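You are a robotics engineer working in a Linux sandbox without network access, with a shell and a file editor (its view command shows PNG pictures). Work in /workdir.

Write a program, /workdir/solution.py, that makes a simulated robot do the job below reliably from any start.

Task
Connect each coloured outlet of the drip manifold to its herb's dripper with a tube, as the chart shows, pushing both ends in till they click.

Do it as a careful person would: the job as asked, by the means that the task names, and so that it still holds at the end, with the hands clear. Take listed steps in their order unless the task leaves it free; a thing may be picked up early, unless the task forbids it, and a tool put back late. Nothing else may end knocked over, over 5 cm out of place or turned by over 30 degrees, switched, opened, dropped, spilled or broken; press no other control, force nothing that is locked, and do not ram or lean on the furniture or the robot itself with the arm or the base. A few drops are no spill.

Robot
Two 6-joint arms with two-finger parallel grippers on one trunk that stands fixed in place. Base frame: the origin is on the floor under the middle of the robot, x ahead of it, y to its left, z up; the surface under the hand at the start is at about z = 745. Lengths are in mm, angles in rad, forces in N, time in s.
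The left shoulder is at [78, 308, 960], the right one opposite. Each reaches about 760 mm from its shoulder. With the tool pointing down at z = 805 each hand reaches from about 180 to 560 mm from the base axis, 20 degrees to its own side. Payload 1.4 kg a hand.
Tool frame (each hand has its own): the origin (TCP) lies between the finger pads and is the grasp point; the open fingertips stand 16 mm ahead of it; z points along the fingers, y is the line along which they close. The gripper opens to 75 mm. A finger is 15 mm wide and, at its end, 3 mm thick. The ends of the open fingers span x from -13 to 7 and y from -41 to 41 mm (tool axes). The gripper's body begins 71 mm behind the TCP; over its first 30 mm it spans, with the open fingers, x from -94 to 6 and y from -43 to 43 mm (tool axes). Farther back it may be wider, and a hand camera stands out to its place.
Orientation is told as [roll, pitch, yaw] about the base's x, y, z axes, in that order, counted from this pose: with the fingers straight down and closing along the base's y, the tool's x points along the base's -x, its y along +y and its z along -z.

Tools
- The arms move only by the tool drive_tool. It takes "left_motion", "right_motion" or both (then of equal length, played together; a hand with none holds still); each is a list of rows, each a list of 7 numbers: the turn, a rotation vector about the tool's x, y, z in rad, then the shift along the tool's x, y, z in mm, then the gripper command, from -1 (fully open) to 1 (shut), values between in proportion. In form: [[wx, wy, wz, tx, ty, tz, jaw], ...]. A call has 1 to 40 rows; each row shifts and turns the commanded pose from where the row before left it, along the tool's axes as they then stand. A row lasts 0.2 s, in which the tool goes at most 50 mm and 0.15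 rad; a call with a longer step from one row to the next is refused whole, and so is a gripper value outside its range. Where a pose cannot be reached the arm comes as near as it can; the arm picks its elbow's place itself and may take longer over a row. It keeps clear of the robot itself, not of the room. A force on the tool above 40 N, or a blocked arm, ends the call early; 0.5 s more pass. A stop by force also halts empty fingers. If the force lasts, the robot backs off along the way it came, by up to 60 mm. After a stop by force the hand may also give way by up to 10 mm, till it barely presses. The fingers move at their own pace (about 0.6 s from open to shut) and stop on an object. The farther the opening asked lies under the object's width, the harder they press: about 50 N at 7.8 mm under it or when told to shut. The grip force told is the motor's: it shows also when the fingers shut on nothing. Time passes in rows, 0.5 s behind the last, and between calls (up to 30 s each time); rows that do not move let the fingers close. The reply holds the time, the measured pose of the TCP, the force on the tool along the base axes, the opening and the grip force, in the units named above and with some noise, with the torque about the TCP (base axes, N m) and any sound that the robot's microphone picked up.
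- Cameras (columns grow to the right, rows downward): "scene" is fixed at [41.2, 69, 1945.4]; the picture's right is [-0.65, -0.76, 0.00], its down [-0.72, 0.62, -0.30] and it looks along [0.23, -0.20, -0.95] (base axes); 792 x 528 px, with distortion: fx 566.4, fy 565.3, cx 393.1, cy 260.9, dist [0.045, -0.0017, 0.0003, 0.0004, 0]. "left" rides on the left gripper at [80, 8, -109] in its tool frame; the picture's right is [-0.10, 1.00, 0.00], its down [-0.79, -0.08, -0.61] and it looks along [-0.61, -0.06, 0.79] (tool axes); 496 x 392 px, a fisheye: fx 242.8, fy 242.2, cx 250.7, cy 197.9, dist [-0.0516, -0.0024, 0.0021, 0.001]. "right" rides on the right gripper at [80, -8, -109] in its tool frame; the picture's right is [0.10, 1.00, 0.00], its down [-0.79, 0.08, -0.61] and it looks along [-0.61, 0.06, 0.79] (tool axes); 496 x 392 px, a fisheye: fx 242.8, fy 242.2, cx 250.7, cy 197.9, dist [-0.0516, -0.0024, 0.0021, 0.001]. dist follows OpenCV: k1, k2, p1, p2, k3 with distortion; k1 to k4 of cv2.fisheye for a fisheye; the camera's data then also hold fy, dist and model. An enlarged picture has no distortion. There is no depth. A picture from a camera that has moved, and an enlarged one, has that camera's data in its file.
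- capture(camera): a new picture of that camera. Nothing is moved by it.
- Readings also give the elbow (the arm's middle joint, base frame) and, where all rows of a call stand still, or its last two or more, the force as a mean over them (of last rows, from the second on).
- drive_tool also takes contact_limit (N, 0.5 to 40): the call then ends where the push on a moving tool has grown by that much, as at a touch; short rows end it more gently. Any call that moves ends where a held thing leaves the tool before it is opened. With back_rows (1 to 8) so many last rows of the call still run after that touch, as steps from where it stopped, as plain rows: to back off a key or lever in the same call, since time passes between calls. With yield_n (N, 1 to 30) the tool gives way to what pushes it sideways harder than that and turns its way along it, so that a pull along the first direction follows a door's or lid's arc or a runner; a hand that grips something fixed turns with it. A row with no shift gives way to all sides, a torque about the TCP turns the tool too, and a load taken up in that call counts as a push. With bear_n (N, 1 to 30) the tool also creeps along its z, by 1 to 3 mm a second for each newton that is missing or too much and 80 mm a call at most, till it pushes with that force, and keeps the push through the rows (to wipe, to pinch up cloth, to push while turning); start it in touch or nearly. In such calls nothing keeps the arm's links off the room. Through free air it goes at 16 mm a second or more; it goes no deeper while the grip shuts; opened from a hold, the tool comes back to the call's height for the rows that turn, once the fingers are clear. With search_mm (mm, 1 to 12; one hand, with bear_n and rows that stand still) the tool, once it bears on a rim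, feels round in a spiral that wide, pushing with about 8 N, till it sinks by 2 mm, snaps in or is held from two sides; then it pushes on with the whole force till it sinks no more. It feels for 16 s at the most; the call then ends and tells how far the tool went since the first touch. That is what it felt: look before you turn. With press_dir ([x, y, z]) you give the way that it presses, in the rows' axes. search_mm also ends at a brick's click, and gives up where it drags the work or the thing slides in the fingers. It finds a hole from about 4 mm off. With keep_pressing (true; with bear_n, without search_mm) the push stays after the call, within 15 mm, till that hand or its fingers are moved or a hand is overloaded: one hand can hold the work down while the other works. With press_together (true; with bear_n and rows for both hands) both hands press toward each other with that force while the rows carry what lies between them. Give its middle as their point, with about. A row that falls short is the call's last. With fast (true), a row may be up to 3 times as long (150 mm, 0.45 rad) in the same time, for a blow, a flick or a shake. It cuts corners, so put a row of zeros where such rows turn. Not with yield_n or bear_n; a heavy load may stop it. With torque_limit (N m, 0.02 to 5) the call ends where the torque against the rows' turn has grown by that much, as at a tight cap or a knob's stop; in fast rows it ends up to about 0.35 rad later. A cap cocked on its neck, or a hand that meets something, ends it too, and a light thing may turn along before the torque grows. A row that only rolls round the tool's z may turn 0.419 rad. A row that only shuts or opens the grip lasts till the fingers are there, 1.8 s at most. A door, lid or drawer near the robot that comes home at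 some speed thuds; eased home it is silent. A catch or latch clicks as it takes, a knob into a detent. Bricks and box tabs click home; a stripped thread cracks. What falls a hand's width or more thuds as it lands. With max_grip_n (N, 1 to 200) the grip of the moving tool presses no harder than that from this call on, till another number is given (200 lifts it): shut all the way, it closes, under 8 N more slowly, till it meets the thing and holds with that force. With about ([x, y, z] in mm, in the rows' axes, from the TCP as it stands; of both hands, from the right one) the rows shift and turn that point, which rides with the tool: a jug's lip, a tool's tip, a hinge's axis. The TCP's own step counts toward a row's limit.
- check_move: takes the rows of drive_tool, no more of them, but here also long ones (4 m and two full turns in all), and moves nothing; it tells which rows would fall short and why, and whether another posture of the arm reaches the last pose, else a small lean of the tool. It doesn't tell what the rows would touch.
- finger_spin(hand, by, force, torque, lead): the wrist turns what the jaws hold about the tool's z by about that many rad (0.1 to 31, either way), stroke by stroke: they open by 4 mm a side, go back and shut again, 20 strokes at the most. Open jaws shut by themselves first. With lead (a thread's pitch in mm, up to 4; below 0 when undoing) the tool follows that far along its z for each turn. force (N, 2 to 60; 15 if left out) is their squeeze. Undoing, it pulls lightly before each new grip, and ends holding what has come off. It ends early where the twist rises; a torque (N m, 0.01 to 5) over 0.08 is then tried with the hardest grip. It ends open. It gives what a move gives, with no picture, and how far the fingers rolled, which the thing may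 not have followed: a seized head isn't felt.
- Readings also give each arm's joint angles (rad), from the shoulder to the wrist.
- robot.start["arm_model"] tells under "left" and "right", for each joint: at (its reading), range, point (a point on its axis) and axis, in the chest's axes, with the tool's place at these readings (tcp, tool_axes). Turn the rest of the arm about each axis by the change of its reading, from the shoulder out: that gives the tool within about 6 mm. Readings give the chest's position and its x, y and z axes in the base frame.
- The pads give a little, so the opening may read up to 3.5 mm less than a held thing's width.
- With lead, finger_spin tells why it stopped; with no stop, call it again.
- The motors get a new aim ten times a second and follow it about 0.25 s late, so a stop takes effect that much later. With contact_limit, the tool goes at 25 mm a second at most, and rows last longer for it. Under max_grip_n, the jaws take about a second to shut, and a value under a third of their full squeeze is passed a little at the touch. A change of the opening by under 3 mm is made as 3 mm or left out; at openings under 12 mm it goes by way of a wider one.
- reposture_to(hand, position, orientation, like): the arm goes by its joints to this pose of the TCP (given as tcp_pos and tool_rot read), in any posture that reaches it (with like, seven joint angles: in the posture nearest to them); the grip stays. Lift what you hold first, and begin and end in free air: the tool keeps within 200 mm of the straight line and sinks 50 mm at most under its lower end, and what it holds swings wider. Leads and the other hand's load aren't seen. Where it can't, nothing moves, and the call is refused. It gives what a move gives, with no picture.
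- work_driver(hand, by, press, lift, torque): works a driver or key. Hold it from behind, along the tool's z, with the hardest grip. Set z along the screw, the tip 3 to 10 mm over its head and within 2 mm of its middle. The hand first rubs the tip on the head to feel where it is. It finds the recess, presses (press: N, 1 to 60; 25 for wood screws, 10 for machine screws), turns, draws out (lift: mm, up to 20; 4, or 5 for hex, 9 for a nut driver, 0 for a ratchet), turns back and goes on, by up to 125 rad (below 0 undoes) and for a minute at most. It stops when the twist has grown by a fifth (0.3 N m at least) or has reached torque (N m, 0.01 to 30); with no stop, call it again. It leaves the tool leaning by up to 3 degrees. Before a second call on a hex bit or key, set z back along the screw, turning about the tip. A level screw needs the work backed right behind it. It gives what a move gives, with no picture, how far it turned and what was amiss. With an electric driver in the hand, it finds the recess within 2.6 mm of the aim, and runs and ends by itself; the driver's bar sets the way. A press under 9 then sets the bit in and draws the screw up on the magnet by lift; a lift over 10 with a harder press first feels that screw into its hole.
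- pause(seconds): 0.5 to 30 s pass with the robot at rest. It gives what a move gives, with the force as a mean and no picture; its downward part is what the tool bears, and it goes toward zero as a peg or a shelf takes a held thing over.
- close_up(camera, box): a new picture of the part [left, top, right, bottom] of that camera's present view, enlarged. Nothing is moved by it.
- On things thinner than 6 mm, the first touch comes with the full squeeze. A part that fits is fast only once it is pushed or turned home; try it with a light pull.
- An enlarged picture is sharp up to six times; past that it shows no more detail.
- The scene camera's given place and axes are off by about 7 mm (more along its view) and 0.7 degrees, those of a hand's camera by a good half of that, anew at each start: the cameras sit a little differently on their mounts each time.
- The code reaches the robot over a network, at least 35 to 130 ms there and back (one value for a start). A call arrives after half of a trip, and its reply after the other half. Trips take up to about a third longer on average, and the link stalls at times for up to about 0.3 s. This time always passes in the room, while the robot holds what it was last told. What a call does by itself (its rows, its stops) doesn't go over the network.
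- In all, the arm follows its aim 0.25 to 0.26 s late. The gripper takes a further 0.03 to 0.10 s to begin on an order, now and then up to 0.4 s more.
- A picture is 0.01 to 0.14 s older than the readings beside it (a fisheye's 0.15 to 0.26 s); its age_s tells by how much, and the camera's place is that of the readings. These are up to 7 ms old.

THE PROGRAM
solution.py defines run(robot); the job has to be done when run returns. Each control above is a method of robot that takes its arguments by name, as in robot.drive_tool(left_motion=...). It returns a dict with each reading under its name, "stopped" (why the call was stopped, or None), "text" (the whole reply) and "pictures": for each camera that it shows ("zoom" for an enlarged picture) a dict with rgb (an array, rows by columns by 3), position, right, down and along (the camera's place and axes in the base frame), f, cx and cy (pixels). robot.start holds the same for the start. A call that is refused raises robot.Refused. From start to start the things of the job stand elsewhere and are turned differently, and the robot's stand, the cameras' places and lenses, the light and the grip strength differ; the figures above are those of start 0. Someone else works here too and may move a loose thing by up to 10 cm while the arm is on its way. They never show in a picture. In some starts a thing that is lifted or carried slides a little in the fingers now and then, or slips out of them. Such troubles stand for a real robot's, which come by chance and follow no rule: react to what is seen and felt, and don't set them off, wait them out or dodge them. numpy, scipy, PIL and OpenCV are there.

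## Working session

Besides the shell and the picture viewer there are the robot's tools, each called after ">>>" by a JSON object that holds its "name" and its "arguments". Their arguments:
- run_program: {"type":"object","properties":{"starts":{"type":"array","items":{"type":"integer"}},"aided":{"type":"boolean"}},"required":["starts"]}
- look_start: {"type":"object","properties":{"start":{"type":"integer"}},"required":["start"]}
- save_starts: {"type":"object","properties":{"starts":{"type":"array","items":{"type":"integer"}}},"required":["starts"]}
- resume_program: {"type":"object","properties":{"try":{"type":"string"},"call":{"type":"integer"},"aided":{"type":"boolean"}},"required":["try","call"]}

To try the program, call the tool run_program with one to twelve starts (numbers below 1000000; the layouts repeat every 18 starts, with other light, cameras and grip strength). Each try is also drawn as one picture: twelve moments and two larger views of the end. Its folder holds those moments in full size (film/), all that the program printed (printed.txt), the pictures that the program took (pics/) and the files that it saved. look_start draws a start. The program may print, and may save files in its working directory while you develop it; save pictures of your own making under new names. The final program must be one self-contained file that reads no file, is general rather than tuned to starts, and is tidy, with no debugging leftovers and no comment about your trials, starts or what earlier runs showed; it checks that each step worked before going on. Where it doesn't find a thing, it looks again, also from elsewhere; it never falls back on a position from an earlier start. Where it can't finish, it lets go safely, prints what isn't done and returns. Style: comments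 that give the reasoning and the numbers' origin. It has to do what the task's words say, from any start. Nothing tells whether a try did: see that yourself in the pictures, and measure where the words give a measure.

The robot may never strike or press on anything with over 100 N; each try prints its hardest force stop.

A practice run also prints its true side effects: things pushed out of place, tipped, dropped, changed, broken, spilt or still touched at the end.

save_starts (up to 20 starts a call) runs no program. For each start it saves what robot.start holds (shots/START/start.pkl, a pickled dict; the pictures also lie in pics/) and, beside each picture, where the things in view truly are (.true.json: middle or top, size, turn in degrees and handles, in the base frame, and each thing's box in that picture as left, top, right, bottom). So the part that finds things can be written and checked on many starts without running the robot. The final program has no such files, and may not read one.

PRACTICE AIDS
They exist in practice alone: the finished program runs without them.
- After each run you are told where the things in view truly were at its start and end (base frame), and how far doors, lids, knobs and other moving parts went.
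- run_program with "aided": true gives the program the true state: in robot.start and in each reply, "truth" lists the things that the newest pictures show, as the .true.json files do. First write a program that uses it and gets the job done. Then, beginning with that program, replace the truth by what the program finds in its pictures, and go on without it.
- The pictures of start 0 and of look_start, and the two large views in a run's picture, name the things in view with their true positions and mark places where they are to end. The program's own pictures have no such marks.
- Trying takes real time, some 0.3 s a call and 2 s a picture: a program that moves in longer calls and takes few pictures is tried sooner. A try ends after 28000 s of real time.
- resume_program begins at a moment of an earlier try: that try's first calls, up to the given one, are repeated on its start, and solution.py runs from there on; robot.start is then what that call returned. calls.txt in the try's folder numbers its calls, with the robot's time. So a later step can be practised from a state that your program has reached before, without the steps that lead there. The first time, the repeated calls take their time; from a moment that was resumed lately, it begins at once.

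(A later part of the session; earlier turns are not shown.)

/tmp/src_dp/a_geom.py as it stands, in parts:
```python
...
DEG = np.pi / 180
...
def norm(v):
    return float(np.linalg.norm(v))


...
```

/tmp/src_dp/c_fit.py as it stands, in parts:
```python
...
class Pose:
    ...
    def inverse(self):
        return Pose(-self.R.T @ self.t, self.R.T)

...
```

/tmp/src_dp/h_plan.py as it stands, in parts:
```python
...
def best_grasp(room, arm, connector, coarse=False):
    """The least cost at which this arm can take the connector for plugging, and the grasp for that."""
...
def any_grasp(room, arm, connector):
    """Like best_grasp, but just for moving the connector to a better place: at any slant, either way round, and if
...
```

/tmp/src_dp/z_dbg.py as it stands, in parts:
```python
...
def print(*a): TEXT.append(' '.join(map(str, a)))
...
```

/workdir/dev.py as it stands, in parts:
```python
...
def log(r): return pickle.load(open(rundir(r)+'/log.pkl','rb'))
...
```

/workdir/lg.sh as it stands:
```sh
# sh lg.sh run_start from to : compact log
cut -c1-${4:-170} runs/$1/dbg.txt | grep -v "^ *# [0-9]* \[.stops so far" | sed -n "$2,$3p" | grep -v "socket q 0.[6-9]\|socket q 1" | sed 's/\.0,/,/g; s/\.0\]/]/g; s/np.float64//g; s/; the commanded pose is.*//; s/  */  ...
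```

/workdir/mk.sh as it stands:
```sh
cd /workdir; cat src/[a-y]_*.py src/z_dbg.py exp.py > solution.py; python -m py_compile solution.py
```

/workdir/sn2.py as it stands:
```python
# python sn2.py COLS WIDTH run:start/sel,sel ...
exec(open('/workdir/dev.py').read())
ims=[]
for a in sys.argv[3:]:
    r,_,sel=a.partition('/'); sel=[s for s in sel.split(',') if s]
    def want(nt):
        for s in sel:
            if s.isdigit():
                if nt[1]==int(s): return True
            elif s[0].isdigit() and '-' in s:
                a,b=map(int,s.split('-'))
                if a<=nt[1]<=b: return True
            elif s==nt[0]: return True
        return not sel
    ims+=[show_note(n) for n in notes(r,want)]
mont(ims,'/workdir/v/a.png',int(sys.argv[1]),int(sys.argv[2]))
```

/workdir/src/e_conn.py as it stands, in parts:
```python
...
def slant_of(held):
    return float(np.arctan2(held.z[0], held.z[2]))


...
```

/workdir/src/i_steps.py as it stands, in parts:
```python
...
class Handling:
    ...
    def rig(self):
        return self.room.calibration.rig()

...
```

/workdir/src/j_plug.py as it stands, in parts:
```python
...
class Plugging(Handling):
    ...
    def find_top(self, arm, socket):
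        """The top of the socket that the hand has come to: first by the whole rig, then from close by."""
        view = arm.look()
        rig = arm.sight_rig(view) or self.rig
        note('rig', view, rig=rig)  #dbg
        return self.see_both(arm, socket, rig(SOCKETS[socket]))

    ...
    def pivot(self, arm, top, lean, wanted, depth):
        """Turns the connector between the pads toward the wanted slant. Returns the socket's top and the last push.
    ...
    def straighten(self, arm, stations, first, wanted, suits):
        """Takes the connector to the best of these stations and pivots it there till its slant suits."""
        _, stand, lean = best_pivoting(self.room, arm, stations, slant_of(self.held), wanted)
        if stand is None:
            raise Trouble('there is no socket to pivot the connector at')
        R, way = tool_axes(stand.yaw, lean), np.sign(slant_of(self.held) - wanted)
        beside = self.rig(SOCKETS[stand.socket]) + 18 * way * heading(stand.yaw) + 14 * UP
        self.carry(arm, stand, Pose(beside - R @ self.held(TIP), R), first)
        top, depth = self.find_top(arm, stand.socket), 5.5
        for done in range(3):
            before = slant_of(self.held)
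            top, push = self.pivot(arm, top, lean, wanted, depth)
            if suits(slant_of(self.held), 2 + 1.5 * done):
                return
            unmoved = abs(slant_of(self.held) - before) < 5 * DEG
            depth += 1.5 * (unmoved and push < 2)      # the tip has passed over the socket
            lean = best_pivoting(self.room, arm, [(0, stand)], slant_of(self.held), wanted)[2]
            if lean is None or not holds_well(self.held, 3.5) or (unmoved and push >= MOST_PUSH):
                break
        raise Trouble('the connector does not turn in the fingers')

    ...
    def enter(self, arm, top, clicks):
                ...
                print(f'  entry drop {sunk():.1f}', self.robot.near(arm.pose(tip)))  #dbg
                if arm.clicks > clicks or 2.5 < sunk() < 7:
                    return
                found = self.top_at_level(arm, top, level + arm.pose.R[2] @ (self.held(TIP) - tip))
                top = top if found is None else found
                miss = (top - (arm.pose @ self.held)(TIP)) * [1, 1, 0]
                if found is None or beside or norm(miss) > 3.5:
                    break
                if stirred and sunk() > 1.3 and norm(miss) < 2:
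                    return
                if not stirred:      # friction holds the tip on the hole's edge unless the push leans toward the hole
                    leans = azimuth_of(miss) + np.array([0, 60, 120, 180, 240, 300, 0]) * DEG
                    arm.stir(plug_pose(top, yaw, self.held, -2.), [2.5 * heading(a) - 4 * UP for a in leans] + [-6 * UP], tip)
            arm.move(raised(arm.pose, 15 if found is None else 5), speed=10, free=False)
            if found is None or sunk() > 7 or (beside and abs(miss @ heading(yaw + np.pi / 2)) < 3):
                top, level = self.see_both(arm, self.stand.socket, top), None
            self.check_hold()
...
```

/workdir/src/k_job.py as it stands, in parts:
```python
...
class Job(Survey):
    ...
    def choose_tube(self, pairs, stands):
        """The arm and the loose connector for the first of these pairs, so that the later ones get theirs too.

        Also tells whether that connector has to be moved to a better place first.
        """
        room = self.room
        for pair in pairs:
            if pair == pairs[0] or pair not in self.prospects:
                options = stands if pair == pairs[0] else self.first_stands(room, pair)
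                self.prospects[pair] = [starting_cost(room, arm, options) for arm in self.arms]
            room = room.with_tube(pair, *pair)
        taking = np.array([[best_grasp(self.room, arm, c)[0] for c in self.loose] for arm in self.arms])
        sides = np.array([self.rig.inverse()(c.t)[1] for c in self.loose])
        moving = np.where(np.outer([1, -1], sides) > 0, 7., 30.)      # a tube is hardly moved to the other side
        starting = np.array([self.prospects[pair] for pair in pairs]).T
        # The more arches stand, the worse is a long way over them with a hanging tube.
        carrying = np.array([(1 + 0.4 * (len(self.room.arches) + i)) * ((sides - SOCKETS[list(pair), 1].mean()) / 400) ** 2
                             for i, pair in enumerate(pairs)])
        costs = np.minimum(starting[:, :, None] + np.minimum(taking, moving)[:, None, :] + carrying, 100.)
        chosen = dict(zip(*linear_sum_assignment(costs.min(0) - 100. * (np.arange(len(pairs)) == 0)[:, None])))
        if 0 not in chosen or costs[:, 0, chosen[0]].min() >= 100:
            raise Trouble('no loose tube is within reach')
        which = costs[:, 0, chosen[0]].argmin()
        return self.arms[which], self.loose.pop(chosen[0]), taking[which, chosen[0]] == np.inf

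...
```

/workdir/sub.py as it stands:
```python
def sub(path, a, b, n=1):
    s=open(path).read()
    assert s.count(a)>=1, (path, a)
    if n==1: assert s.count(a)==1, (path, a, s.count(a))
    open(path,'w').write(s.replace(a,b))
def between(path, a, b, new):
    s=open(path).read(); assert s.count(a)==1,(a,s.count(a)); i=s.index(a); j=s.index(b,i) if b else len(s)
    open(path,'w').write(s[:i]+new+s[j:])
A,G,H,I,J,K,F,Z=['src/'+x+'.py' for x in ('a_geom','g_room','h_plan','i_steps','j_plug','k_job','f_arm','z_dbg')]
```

```bash
cd /workdir; python - <<'E'
from sub import *
sub(J,"if stirred and sunk() > 1.3 and norm(miss) < 2:","if stirred and norm(miss) < 2 and sunk() > 0.7 + 0.3 * norm(miss):")
sub(J,'''        top, depth = self.find_top(arm, stand.socket), 5.5
        for done in range(3):
            before = slant_of(self.held)
            top, push = self.pivot(arm, top, lean, wanted, depth)
''','''        top, depth, aim = self.find_top(arm, stand.socket), 5.5, wanted
        for done in range(3):
            before = slant_of(self.held)
            top, push = self.pivot(arm, top, lean, aim, depth)
''')
sub(J,'''            depth += 1.5 * (unmoved and push < 2)      # the tip has passed over the socket
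''','''            depth += 1.5 * (unmoved and push < 2)      # the tip has passed over the socket
            aim = wanted + np.clip(wanted - slant_of(self.held), -5 * DEG, 5 * DEG) * (1 + unmoved)      # the pads give at first
''')
between(K,"        taking = np.array([[best_grasp(","        starting = np.array(",'''        taking = np.array([[best_grasp(self.room, arm, c)[0] for c in self.loose] for arm in self.arms])
        sides = np.array([self.rig.inverse()(c.t)[1] for c in self.loose])
        moving = np.where(np.outer([1, -1], sides) > 0, 6., 30.)      # a tube is hardly moved to the other side
        moving += [min(8, *(any_grasp(self.room, arm, c)[0] for arm in self.arms)) if least == np.inf else 2
                   for c, least in zip(self.loose, taking.min(0))]
''')
sub(K,'''        costs = np.minimum(starting[:, :, None] + np.minimum(taking, moving)[:, None, :] + carrying, 100.)
''','''        urgency = np.where(np.arange(len(pairs)) == 0, 1.3, 1.)[:, None]      # a tube that lies badly has more room later
        costs = np.minimum(starting[:, :, None] + urgency * np.minimum(taking, moving)[:, None, :] + carrying, 100.)
''')
E
sed -n '/def choose_tube/,/def start_tube/p' src/k_job.py; sh mk.sh
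```

```text
    def choose_tube(self, pairs, stands):
        """The arm and the loose connector for the first of these pairs, so that the later ones get theirs too.

        Also tells whether that connector has to be moved to a better place first.
        """
        room = self.room
        for pair in pairs:
            if pair == pairs[0] or pair not in self.prospects:
                options = stands if pair == pairs[0] else self.first_stands(room, pair)
                self.prospects[pair] = [starting_cost(room, arm, options) for arm in self.arms]
            room = room.with_tube(pair, *pair)
        taking = np.array([[best_grasp(self.room, arm, c)[0] for c in self.loose] for arm in self.arms])
        sides = np.array([self.rig.inverse()(c.t)[1] for c in self.loose])
        moving = np.where(np.outer([1, -1], sides) > 0, 6., 30.)      # a tube is hardly moved to the other side
        moving += [min(8, *(any_grasp(self.room, arm, c)[0] for arm in self.arms)) if least == np.inf else 2
                   for c, least in zip(self.loose, taking.min(0))]
        starting = np.array([self.prospects[pair] for pair in pairs]).T
        # The more arches stand, the worse is a long way over them with a hanging tube.
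        carrying = np.array([(1 + 0.4 * (len(self.room.arches) + i)) * ((sides - SOCKETS[list(pair), 1].mean()) / 400) ** 2
                             for i, pair in enumerate(pairs)])
        urgency = np.where(np.arange(len(pairs)) == 0, 1.3, 1.)[:, None]      # a tube that lies badly has more room later
        costs = np.minimum(starting[:, :, None] + urgency * np.minimum(taking, moving)[:, None, :] + carrying, 100.)
        chosen = dict(zip(*linear_sum_assignment(costs.min(0) - 100. * (np.arange(len(pairs)) == 0)[:, None])))
        if 0 not in chosen or costs[:, 0, chosen[0]].min() >= 100:
            raise Trouble('no loose tube is within reach')
        which = costs[:, 0, chosen[0]].argmin()
        return self.arms[which], self.loose.pop(chosen[0]), taking[which, chosen[0]] == np.inf

    def start_tube(self, pairs, setbacks):
```

>>> {"name": "run_program", "arguments": {"starts": [104,107,103]}}

```text
start 104: the program ran to its end; ended at 1765 s after 1255 calls; force stops 0; side effects: none; picture: runs/043_start104/film.png
truly, at the start (base frame, mm): drip tube middle [396.0, 161.0, 749.0]; tube connector middle [236.0, 166.0, 752.0], turned -92.0 degrees; tube connector middle [556.0, 154.0, 752.0], turned -92.0 degrees; drip tube middle [451.0, -461.0, 749.0]; tube connector middle [290.0, -462.0, 752.0], turned -90.0 degrees; tube connector middle [611.0, -461.0, 752.0], turned -90.0 degrees; drip tube middle [407.0, 219.0, 749.0]; tube connector middle [247.0, 229.0, 752.0], turned -93.0 degrees; tube connector middle [567.0, 210.0, 752.0], turned -93.0 degrees; drip tube middle [338.0, -563.0, 749.0]; tube connector middle [184.0, -608.0, 752.0], turned -78.0 degrees; tube connector middle [488.0, -510.0, 752.0], turned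 -71.0 degrees; drip tube middle [339.0, 241.0, 749.0]; tube connector middle [179.0, 240.0, 752.0], turned -90.0 degrees; tube connector middle [499.0, 240.0, 752.0], turned -90.0 degrees; drip tube middle [379.0, -590.0, 751.0]
truly, at the end (base frame, mm): drip tube middle [267.0, -117.0, 849.0]; tube connector middle [230.0, -150.0, 807.0], turned 30.0 degrees; tube connector middle [335.0, -76.0, 855.0], turned 115.0 degrees; drip tube middle [288.0, -325.0, 899.0]; tube connector middle [335.0, -372.0, 855.0], turned -174.0 degrees; tube connector middle [230.0, -262.0, 809.0], turned 117.0 degrees; drip tube middle [284.0, 7.0, 903.0]; tube connector middle [335.0, 72.0, 855.0], turned -174.0 degrees; tube connector middle [230.0, -38.0, 807.0], turned -109.0 degrees; drip tube middle [301.0, -327.0, 895.0]; tube connector middle [334.0, -298.0, 856.0], turned -127.0 degrees; tube connector middle [230.0, -318.0, 808.0], turned 107.0 degrees; drip tube middle [309.0, 24.0, 893.0]; tube connector middle [335.0, -2.0, 855.0], turned -107.0 degrees; tube connector middle [229.0, 18.0, 807.0], turned 71.0 degrees; drip tube middle [285.0, -144.0, 860.0]
READ [0 1 2 3 4 5 6] [1 0 4 2 3 6 5] [-0.23, 0.37, 0.77, 0.57]
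  AGAIN the connector does not turn in the fingers 267
  AGAIN the connector does not click 370
  AGAIN the connector does not click 392
  AGAIN the connector does not turn in the fingers 476
MOVE left 876
  AGAIN the connector does not turn in the fingers 1018
END 14 cpu 125

start 107: the program ran to its end; ended at 1378 s after 984 calls; force stops 0; side effects: none; picture: runs/043_start107/film.png
truly, at the start (base frame, mm): drip tube middle [459.0, 156.0, 749.0]; tube connector middle [299.0, 159.0, 752.0], turned -91.0 degrees; tube connector middle [619.0, 152.0, 752.0], turned -91.0 degrees; drip tube middle [424.0, -434.0, 749.0]; tube connector middle [264.0, -440.0, 752.0], turned -88.0 degrees; tube connector middle [584.0, -428.0, 752.0], turned -88.0 degrees; drip tube middle [394.0, 196.0, 749.0]; tube connector middle [234.0, 198.0, 752.0], turned -90.0 degrees; tube connector middle [554.0, 195.0, 752.0], turned -90.0 degrees; drip tube middle [374.0, -511.0, 749.0]; tube connector middle [215.0, -518.0, 752.0], turned -87.0 degrees; tube connector middle [534.0, -503.0, 752.0], turned -87.0 degrees; drip tube middle [472.0, 222.0, 749.0]; tube connector middle [314.0, 246.0, 752.0], turned -99.0 degrees; tube connector middle [630.0, 196.0, 752.0], turned -99.0 degrees; drip tube middle [407.0, -573.0, 749.0]
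truly, at the end (base frame, mm): drip tube middle [325.0, 14.0, 913.0]; tube connector middle [280.0, 18.0, 807.0], turned -20.0 degrees; tube connector middle [385.0, -2.0, 855.0], turned -52.0 degrees; drip tube middle [319.0, -340.0, 895.0]; tube connector middle [385.0, -372.0, 855.0], turned 169.0 degrees; tube connector middle [280.0, -263.0, 807.0], turned 56.0 degrees; drip tube middle [317.0, 39.0, 898.0]; tube connector middle [385.0, 72.0, 855.0], turned 14.0 degrees; tube connector middle [280.0, -38.0, 807.0], turned 140.0 degrees; drip tube middle [316.0, -145.0, 854.0]; tube connector middle [280.0, -94.0, 807.0], turned 87.0 degrees; tube connector middle [384.0, -224.0, 855.0], turned 47.0 degrees; drip tube middle [313.0, -195.0, 858.0]; tube connector middle [279.0, -206.0, 807.0], turned 40.0 degrees; tube connector middle [384.0, -150.0, 855.0], turned 113.0 degrees; drip tube middle [336.0, -328.0, 894.0]
READ [0 1 2 3 4 5 6] [1 0 4 2 3 6 5] [-0.07, 0.4, 0.74, 0.66]
  AGAIN the connector does not click 231
END 14 cpu 97

start 103: the program ran to its end; ended at 1360 s after 1021 calls; force stops 0; side effects: none; picture: runs/043_start103/film.png
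truly, at the start (base frame, mm): drip tube middle [430.0, 398.0, 749.0]; tube connector middle [274.0, 366.0, 752.0], turned -82.0 degrees; tube connector middle [577.0, 456.0, 752.0], turned -62.0 degrees; drip tube middle [504.0, -215.0, 749.0]; tube connector middle [344.0, -223.0, 752.0], turned -87.0 degrees; tube connector middle [664.0, -208.0, 752.0], turned -87.0 degrees; drip tube middle [470.0, 422.0, 751.0]; tube connector middle [318.0, 471.0, 752.0], turned -99.0 degrees; tube connector middle [610.0, 348.0, 752.0], turned -127.0 degrees; drip tube middle [482.0, -265.0, 749.0]; tube connector middle [322.0, -269.0, 752.0], turned -88.0 degrees; tube connector middle [642.0, -261.0, 752.0], turned -88.0 degrees; drip tube middle [543.0, 489.0, 749.0]; tube connector middle [384.0, 508.0, 752.0], turned -97.0 degrees; tube connector middle [702.0, 468.0, 752.0], turned -97.0 degrees; drip tube middle [452.0, -345.0, 749.0]
truly, at the end (base frame, mm): drip tube middle [368.0, 280.0, 902.0]; tube connector middle [435.0, 322.0, 855.0], turned 38.0 degrees; tube connector middle [330.0, 212.0, 807.0], turned 105.0 degrees; drip tube middle [367.0, -93.0, 891.0]; tube connector middle [435.0, -122.0, 855.0], turned -175.0 degrees; tube connector middle [330.0, -13.0, 807.0], turned 37.0 degrees; drip tube middle [392.0, 103.0, 881.0]; tube connector middle [330.0, 44.0, 807.0], turned 89.0 degrees; tube connector middle [435.0, 100.0, 855.0], turned 158.0 degrees; drip tube middle [367.0, 105.0, 864.0]; tube connector middle [330.0, 156.0, 807.0], turned 138.0 degrees; tube connector middle [435.0, 26.0, 855.0], turned 38.0 degrees; drip tube middle [377.0, 160.0, 886.0]; tube connector middle [330.0, 100.0, 807.0], turned 163.0 degrees; tube connector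 middle [435.0, 174.0, 855.0], turned 71.0 degrees; drip tube middle [378.0, -55.0, 913.0]
READ [0 1 2 3 4 5 6] [1 0 4 2 3 6 5] [-0.08, 0.44, 0.59, 0.59]
READ [0 1 2 3 4 5 6] [1 0 4 2 3 6 5] [-0.07, 0.43, 0.78, 0.67]
END 14 cpu 93
```

```bash
cd /workdir; grep -n "TUBE\|E2\|plugged\|AGAIN\|TROUBLE\|MOVE\|RELAY\|REGRASP\|put down\|recover\|carry\|SHIFT\|press\|heard" runs/043_start104/dbg.txt | cut -c1-130 | sed -n 1,95p; cat runs/043_start104/printed.txt | tail -30
```

```text
4:TUBE (2, 11) right [11.   4.1] [ -15.9 -401.4    5.9] 41 75.7
12:  carry 13 yaw -100 az -115 lean 37 n=51 
24:  carry 13 yaw -100 az -115 lean 30 n=70 
34:  press 15.0 [ 1.2  0.6 12.7] None
35:  press 22.0 [ 0.3 -0.7 20.8] None
36:  press 29.0 [ 1.3 -0.2 23.6] None
37:     # 86 ['heard=snap']
38:  press 35.0 [ 1.7 -1.2 30.1] None
41:  plugged 13 n=88 t=156.9
43: E2 right 96 landed 215 err 2 tilt 43 askew -4 cost 3.6
51:  carry 11 yaw -72 az -92 lean 29 n=106 need 114
61:  carry 11 yaw -72 az -92 lean 31 n=123 need 114
71:  press 15.0 [ 1.7 -1.9 11.5] None
72:     # 138 ['heard=snap']
73:  press 22.0 [ 3.1 -0.1 18. ] None
76:  plugged 11 n=140 t=221.0
77:SHIFT right 13 cost 1.7 yaw 88 az 88 slant 13 142
79:     # 151 ['heard=pop']
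81:  carry 2 yaw -3 az -53 lean 14 n=153 need 178
91:  press 15.0 [-0.4  1.1 11.4] None
92:     # 173 ['heard=snap']
93:  press 22.0 [-2.   1.5 16.4] None
96:  plugged 2 n=175 t=267.1
97:TUBE (6, 12) right [inf 6.6] [ -55.7 -461.     5.7] 177 270.0
105:  carry 8 yaw 100 az 100 lean 37 n=188 
117:  carry 12 yaw -40 az -105 lean 24 n=209 
128:  press 15.0 [-0.2 -0.8 12.7] None
129:     # 227 ['heard=snap']
130:  press 22.0 [ 1.7  1.4 18.2] None
133:  plugged 12 n=229 t=359.9
135: E2 right 238 landed 196 err 3 tilt 36 askew -49 cost 5.0
143:  carry 9 yaw -52 az -92 lean 35 n=249 need 206
154:  AGAIN the connector does not turn in the fingers 267
156:  carry 13 yaw 88 az 88 lean -6 n=271 need 48
165:  carry 6 yaw -31 az 9 lean -3 n=287 need 125
179:  press 15.0 [ 1.   0.4 10.8] None
180:     # 310 ['heard=snap']
181:  press 22.0 [ 1.2  1.3 14.5] None
184:  plugged 6 n=312 t=461.8
185:TUBE (5, 13) right [inf 6.4] [  51.1 -310.6    5.6] 314 464.7
193:  carry 8 yaw 100 az 100 lean 39 n=326 
206:  carry 13 yaw -110 az -120 lean 19 n=347 
217:  press 15.0 [ 2.5 -0.2 13.4] None
218:  press 22.0 [ 1.4 -1.  20.3] None
219:  press 29.0 [ 2.4 -0.5 23.9] None
220:  press 35.0 [ 2.   0.5 33.7] None
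221:  AGAIN the connector does not click 370
223:  carry 13 yaw -110 az -120 lean 14 n=374 
233:  press 15.0 [ 1.4 -0.9 13.6] None
234:  press 22.0 [ 0.  -0.5 19.4] None
235:  press 29.0 [ 2.8 -0.6 25.4] None
236:  press 35.0 [ 2.9 -0.7 34.1] None
237:  AGAIN the connector does not click 392
239:  carry 13 yaw -90 az -115 lean 14 n=396 
249:  press 15.0 [ 2.3 -0.7 13.8] None
250:     # 411 ['heard=snap']
251:  press 22.0 [ 3.  -0.8 15.7] None
254:  plugged 13 n=413 t=594.0
256: E2 right 418 landed 229 err 1 tilt 60 askew -22 cost 5.6
264:  carry 10 yaw -72 az -92 lean 22 n=428 need 187
295:  AGAIN the connector does not turn in the fingers 476
297:  carry 4 yaw -59 az -59 lean 10 n=480 need 166
310:  carry 5 yaw -18 az -48 lean 4 n=504 need 141
320:  press 15.0 [ 1.3  0.2 11.9] None
321:     # 523 ['heard=snap']
322:  press 22.0 [ 2.   1.1 14. ] None
325:  plugged 5 n=525 t=728.0
326:TUBE (4, 10) left [12.8 11.8] [ 19.6 451.1   5.3] 527 730.9
334:  carry 7 yaw -80 az -65 lean 36 n=538 
348:  carry 8 yaw 50 az 85 lean 23 n=559 
363:  press 15.0 [-0.3  0.  12.5] None
364:     # 580 ['heard=snap']
365:  press 22.0 [ 1.8 -2.1 19.6] None
368:  plugged 8 n=582 t=814.7
370: E2 right 593 landed 210 err 7 tilt 38 askew 31 cost 8.4
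382:  carry 10 yaw 98 az 88 lean 43 n=612 need 108
392:  carry 10 yaw 98 az 88 lean 31 n=630 need 108
406:  press 15.0 [-0.1  1.9 13.3] None
407:     # 647 ['heard=snap']
408:  press 22.0 [ 0.3  2.4 19.7] None
411:  plugged 10 n=649 t=909.4
412:SHIFT right 8 cost 4.4 yaw -62 az -92 slant 4 651
414:     # 660 ['heard=pop']
416:  carry 4 yaw -4 az 26 lean 4 n=662 need 118
426:  press 15.0 [ 0.9  1.5 10.7] None
427:  press 22.0 [ 0.5  2.4 15.2] None
428:     # 681 ['heard=snap']
429:  press 29.0 [ 0.   2.4 23.5] None
432:  plugged 4 n=683 t=953.6
433:TUBE (3, 9) left [8.4 8.4] [ -5.5 319.    5.2] 685 956.5
441:  carry 7 yaw -60 az -65 lean 45 n=697 
456:  carry 7 yaw 50 az 90 lean 33 n=719 
467:  press 15.0 [ 1.5  0.1 12.8] None
468:     # 740 ['heard=snap']
469:  press 22.0 [ 1.8 -1.6 19.4] None
READ [0 1 2 3 4 5 6] [1 0 4 2 3 6 5] [-0.23, 0.37, 0.77, 0.57]
  AGAIN the connector does not turn in the fingers 267
  AGAIN the connector does not click 370
  AGAIN the connector does not click 392
  AGAIN the connector does not turn in the fingers 476
MOVE left 876
  AGAIN the connector does not turn in the fingers 1018
END 14 cpu 125
```

```bash
cd /workdir; python sn2.py 3 620 043:104/inspect
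```

```text
(no output)
```

View /workdir/v/a.png

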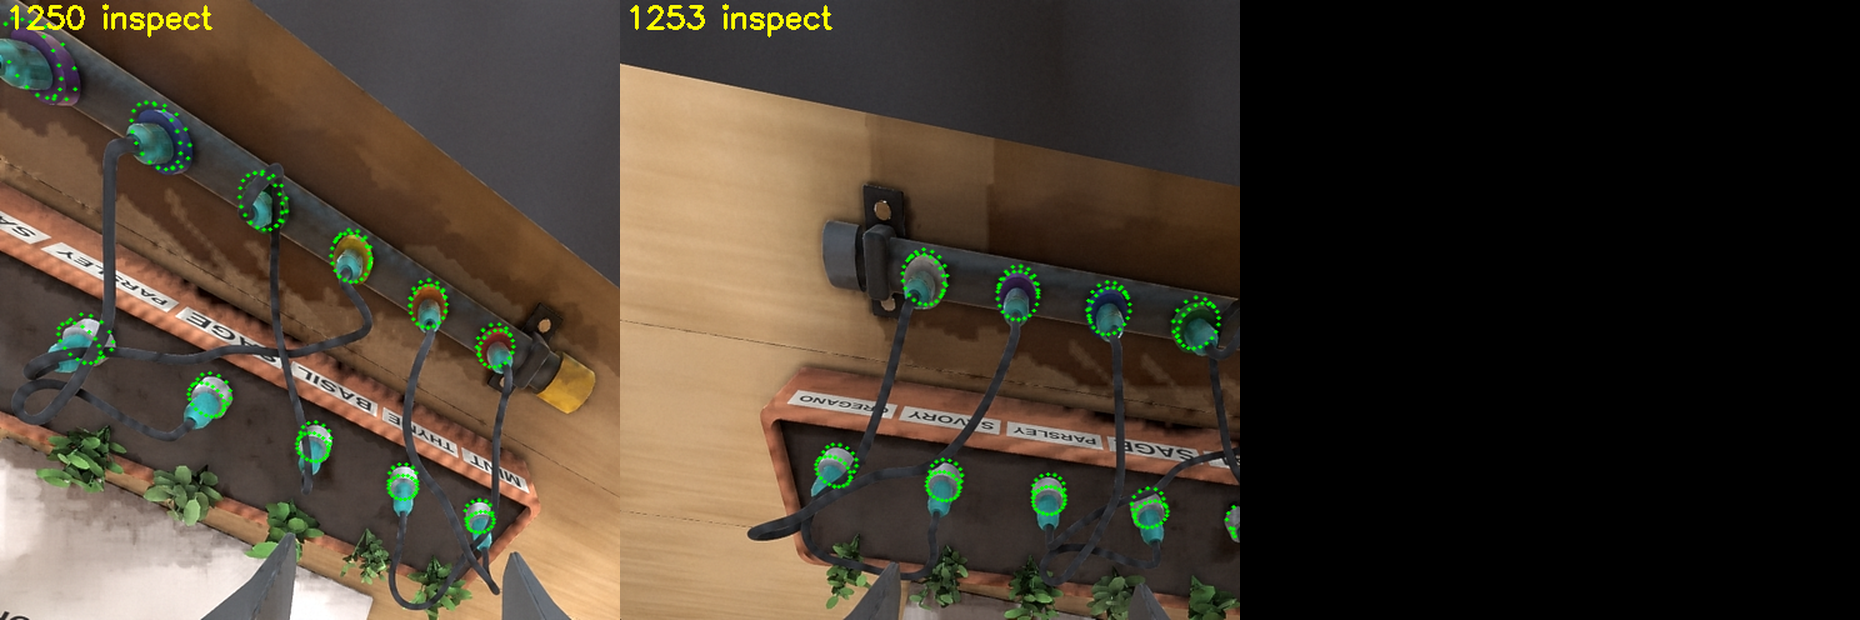

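```bash
cd /workdir; sh lg.sh 043_start104 310 325 150; sh lg.sh 043_start104 165 184 150 | tail -9; sh lg.sh 043_start104 206 254 150; python - <<'E'
exec(open('/workdir/dev.py').read())
L=log('043:104')
for n in (521,522,523,524): print(n,L[n][0],L[n][2].get('right_tcp_pos'),L[n][2]['text'][:300].replace('\n',' | '))
E
python sn2.py 6 300 043:104/515-525,305-312,360-372,388-392
```

```text
 carry 5 yaw -18 az -48 lean 4 n=504 need 141
 held slant 3.8 lat 0.2 face [-2.2 0.5 23.8] over 15.7 q 0.97 tilt 0.4 w 12.9 None
 held slant 3.7 lat 0.0 face [-1.9 0.3 23.7] over 15.6 q 0.90 tilt 0.1 w 12.9 None
 entry drop 0.0 None
 held slant 3.7 lat 0.1 face [-1.9 0.4 23.5] over 15.4 q 0.98 tilt 0.2 w 12.9 None
 touch: top-tip [-1.9 -5.9 -0. ] moved [-0.5 0.6 -0.4] None
 entry drop 3.4 None
 press 15.0 [ 1.3 0.2 11.9] None
 # 523 ['heard=snap']
 press 22.0 [ 2. 1.1 14. ] None
 held slant 3.7 lat 0.1 face [-1.6 0.5 23.6] over 15.5 q 0.93 tilt 0.1 w 12.9 None
 plugged 5 n=525 t=728.0
 entry drop -0.1 None
 held slant -3.8 lat -0.1 face [-6.6 0.7 26.4] over 18.8 q 0.96 tilt 0.9 w 12.9 None
 touch: top-tip [-3.5 -1.1 -0.1] moved [-0.1 -0.2 0. ] None
 entry drop 2.9 None
 press 15.0 [ 1. 0.4 10.8] None
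 # 310 ['heard=snap']
 press 22.0 [ 1.2 1.3 14.5] None
 held slant -3.6 lat 0.0 face [-6.7 0.7 26.6] over 18.9 q 0.92 tilt 0.5 w 12.9 None
 plugged 6 n=312 t=461.8
 carry 13 yaw -110 az -120 lean 19 n=347 
 lower out 300 height 440 far [ -5.4 -384.2 228.7] launch 0.82 -109
 held slant 18.8 lat 0.1 face [ 2.2 0.9 29.4] over 21.3 q 0.72 tilt 0.4 w 12.9 None
 held slant 15.6 lat -0.2 face [ 3.1 0.5 27.7] over 20.0 q 0.75 tilt 3.3 w 12.9 None
 entry drop 0.0 None
 held slant 14.9 lat -0.1 face [ 3.3 0.6 27. ] over 19.4 q 0.78 tilt 0.9 w 12.9 None
 touch: top-tip [-0.7 -7.6 -0. ] moved [-0.2 0.9 0.6] None
 entry drop 3.5 None
 press 15.0 [ 2.5 -0.2 13.4] None
 press 22.0 [ 1.4 -1. 20.3] None
 press 29.0 [ 2.4 -0.5 23.9] None
 press 35.0 [ 2. 0.5 33.7] None
 AGAIN the connector does not click 370
 held slant 14.0 lat 0.5 face [ 3.7 0.8 25.7] over 18.3 q 0.73 tilt 2.0 w 12.9 None
 carry 13 yaw -110 az -120 lean 14 n=374 
 held slant 14.6 lat -0.1 face [ 3.7 0.5 26.8] over 19.3 q 0.84 tilt 1.0 w 12.9 None
 held slant 14.7 lat -0.2 face [ 3.5 0.6 26.9] over 19.4 q 0.78 tilt 0.2 w 12.9 None
 entry drop 0.0 None
 held slant 14.1 lat -0.2 face [ 3.3 0.1 26.9] over 19.4 q 0.70 tilt 0.8 w 12.9 None
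 touch: top-tip [-1.9 -7.5 -0. ] moved [-0.5 2.2 1.9] None
 entry drop 3.1 None
 press 15.0 [ 1.4 -0.9 13.6] None
 press 22.0 [ 0. -0.5 19.4] None
 press 29.0 [ 2.8 -0.6 25.4] None
 press 35.0 [ 2.9 -0.7 34.1] None
 AGAIN the connector does not click 392
 held slant 13.9 lat 0.4 face [ 4. 0.7 26. ] over 18.6 q 0.71 tilt 1.8 w 12.9 None
 carry 13 yaw -90 az -115 lean 14 n=396 
 held slant 19.1 lat -0.4 face [ 1.4 0.6 29.7] over 21.3 q 0.88 tilt 5.5 w 12.9 None
 held slant 20.1 lat -0.2 face [ 1.6 0.9 30.8] over 22.3 q 0.83 tilt 1.2 w 12.9 None
 entry drop 0.0 None
 held slant 21.8 lat -0.3 face [ 1.3 0.8 32.2] over 23.3 q 0.76 tilt 1.5 w 12.9 None
 touch: top-tip [ 0.8 -7.2 -0. ] moved [-1.1 -0.5 -2.1] None
 entry drop 3.2 None
 press 15.0 [ 2.3 -0.7 13.8] None
 # 411 ['heard=snap']
 press 22.0 [ 3. -0.8 15.7] None
 held slant 15.8 lat 1.3 face [ 5. 0.5 23.1] over 16.1 q 0.71 tilt 6.4 w 12.9 None
 plugged 13 n=413 t=594.0
521 drive_tool [228.8, -259.5, 829.1] time: 724.2 | left_tcp_pos: [76.9, 485.2, 1047.5] | left_tool_rot: [-0.003, -0.161, 1.526] | left_wrist_force: [0.4, -0.3, 0.5] | left_torque: [-0.03, -0.01, 0.01] | left_gripper_width: 74.9 | left_gripper_force: 0.0 | left_joint angles: [-1.487, -0.267, 0.0, 1.768, 1.478, 1.573, 0.038] | left_elbow: [56.0, 251.2, 
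522 drive_tool [228.5, -260.0, 827.6] time: 725.4 | left_tcp_pos: [76.9, 485.2, 1047.5] | left_tool_rot: [-0.003, -0.161, 1.526] | left_wrist_force: [0.3, 0.2, 0.5] | left_torque: [-0.01, 0.0, -0.02] | left_gripper_width: 74.9 | left_gripper_force: 0.0 | left_joint angles: [-1.487, -0.267, 0.0, 1.768, 1.478, 1.573, 0.038] | left_elbow: [56.0, 251.2, 12
523 drive_tool [228.1, -260.4, 824.4] time: 726.6 | left_tcp_pos: [76.9, 485.2, 1047.5] | left_tool_rot: [-0.003, -0.161, 1.526] | left_wrist_force: [-0.3, -0.4, -0.1] | left_torque: [0.0, 0.05, -0.01] | left_gripper_width: 74.9 | left_gripper_force: 0.1 | left_joint angles: [-1.487, -0.267, 0.0, 1.768, 1.478, 1.573, 0.038] | left_elbow: [56.0, 251.2, 
524 drive_tool [229.0, -258.8, 824.8] time: 728.0 | left_tcp_pos: [76.9, 485.2, 1047.5] | left_tool_rot: [-0.003, -0.161, 1.526] | left_wrist_force: [0.3, 0.3, 0.2] | left_torque: [-0.01, -0.03, 0.03] | left_gripper_width: 74.9 | left_gripper_force: 0.1 | left_joint angles: [-1.487, -0.267, 0.0, 1.768, 1.478, 1.573, 0.038] | left_elbow: [56.0, 251.2, 1
```

View /workdir/v/a.png

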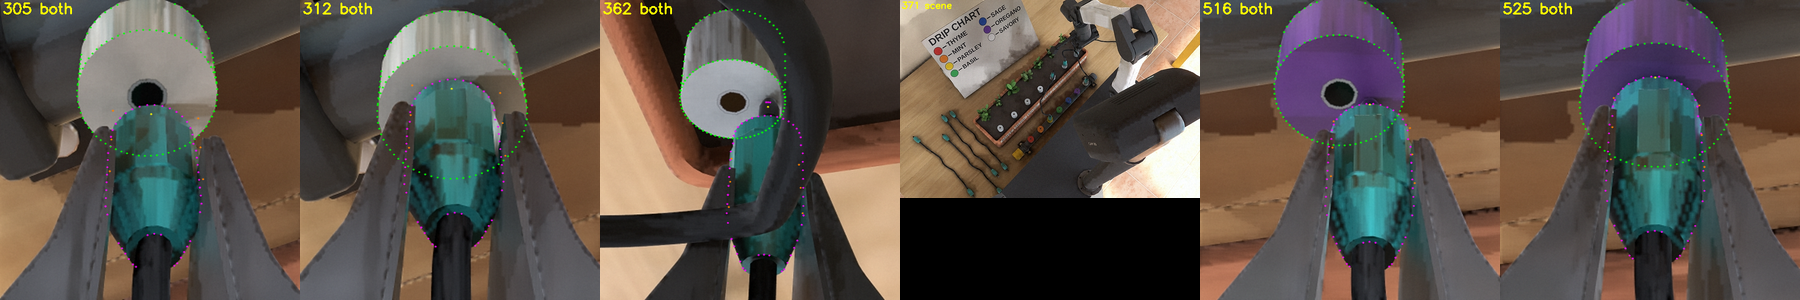

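```bash
cd /workdir; ls; wc -l src/*.py; cat mk.sh; cat exp.py
```

```text
__pycache__
b1.py
b2.py
dev.py
exp.py
exp_body.py
exp_full.py
exp_job.py
exp_lay.py
held2.pkl
held_cases.pkl
lg.sh
mk.sh
mont.py
old
pics
res.py
runs
shots
sn.py
sn2.py
solution.py
src
start0
sub.py
t1.py
t10.py
t11.py
t12.py
t13.py
t14.py
t15.py
t16.py
t17.py
t18.py
t19.py
t2.py
t20.py
t21.py
t22.py
t23.py
t24.py
t25.py
t26.py
t3.py
t30.py
t31.py
t32.py
t33.py
t34.py
t35.py
t36.py
t37.py
t38.py
t39.py
t4.py
t40.py
t41.py
t42.py
t43.py
t44.py
t45.py
t46.py
t5.py
t50.py
t51.py
t6.py
t60.py
t61.py
t62.py
t63.py
t64.py
t7.py
t70.py
t71.py
t72.py
t73.py
t74.py
t75.py
t8.py
t9.py
v
x1.py
   135 src/a_geom.py
    74 src/b_cam.py
   104 src/c_fit.py
   140 src/d_rig.py
   331 src/e_conn.py
   131 src/e_read.py
   258 src/f_arm.py
   157 src/g_room.py
   368 src/h_plan.py
   228 src/i_steps.py
   273 src/j_plug.py
   418 src/k_job.py
    78 src/z_dbg.py
  2695 total
cd /workdir; cat src/[a-y]_*.py src/z_dbg.py exp.py > solution.py; python -m py_compile solution.py
MAX_TROUBLES=10
_run=run
def run(robot):
    robot=Spy(robot)
    try: _run(robot); robot.film()
    except Enough: pass
    finally: say('END', robot.job.room and len(robot.job.room.filled), 'cpu', round(_time.process_time())); save_log()
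```

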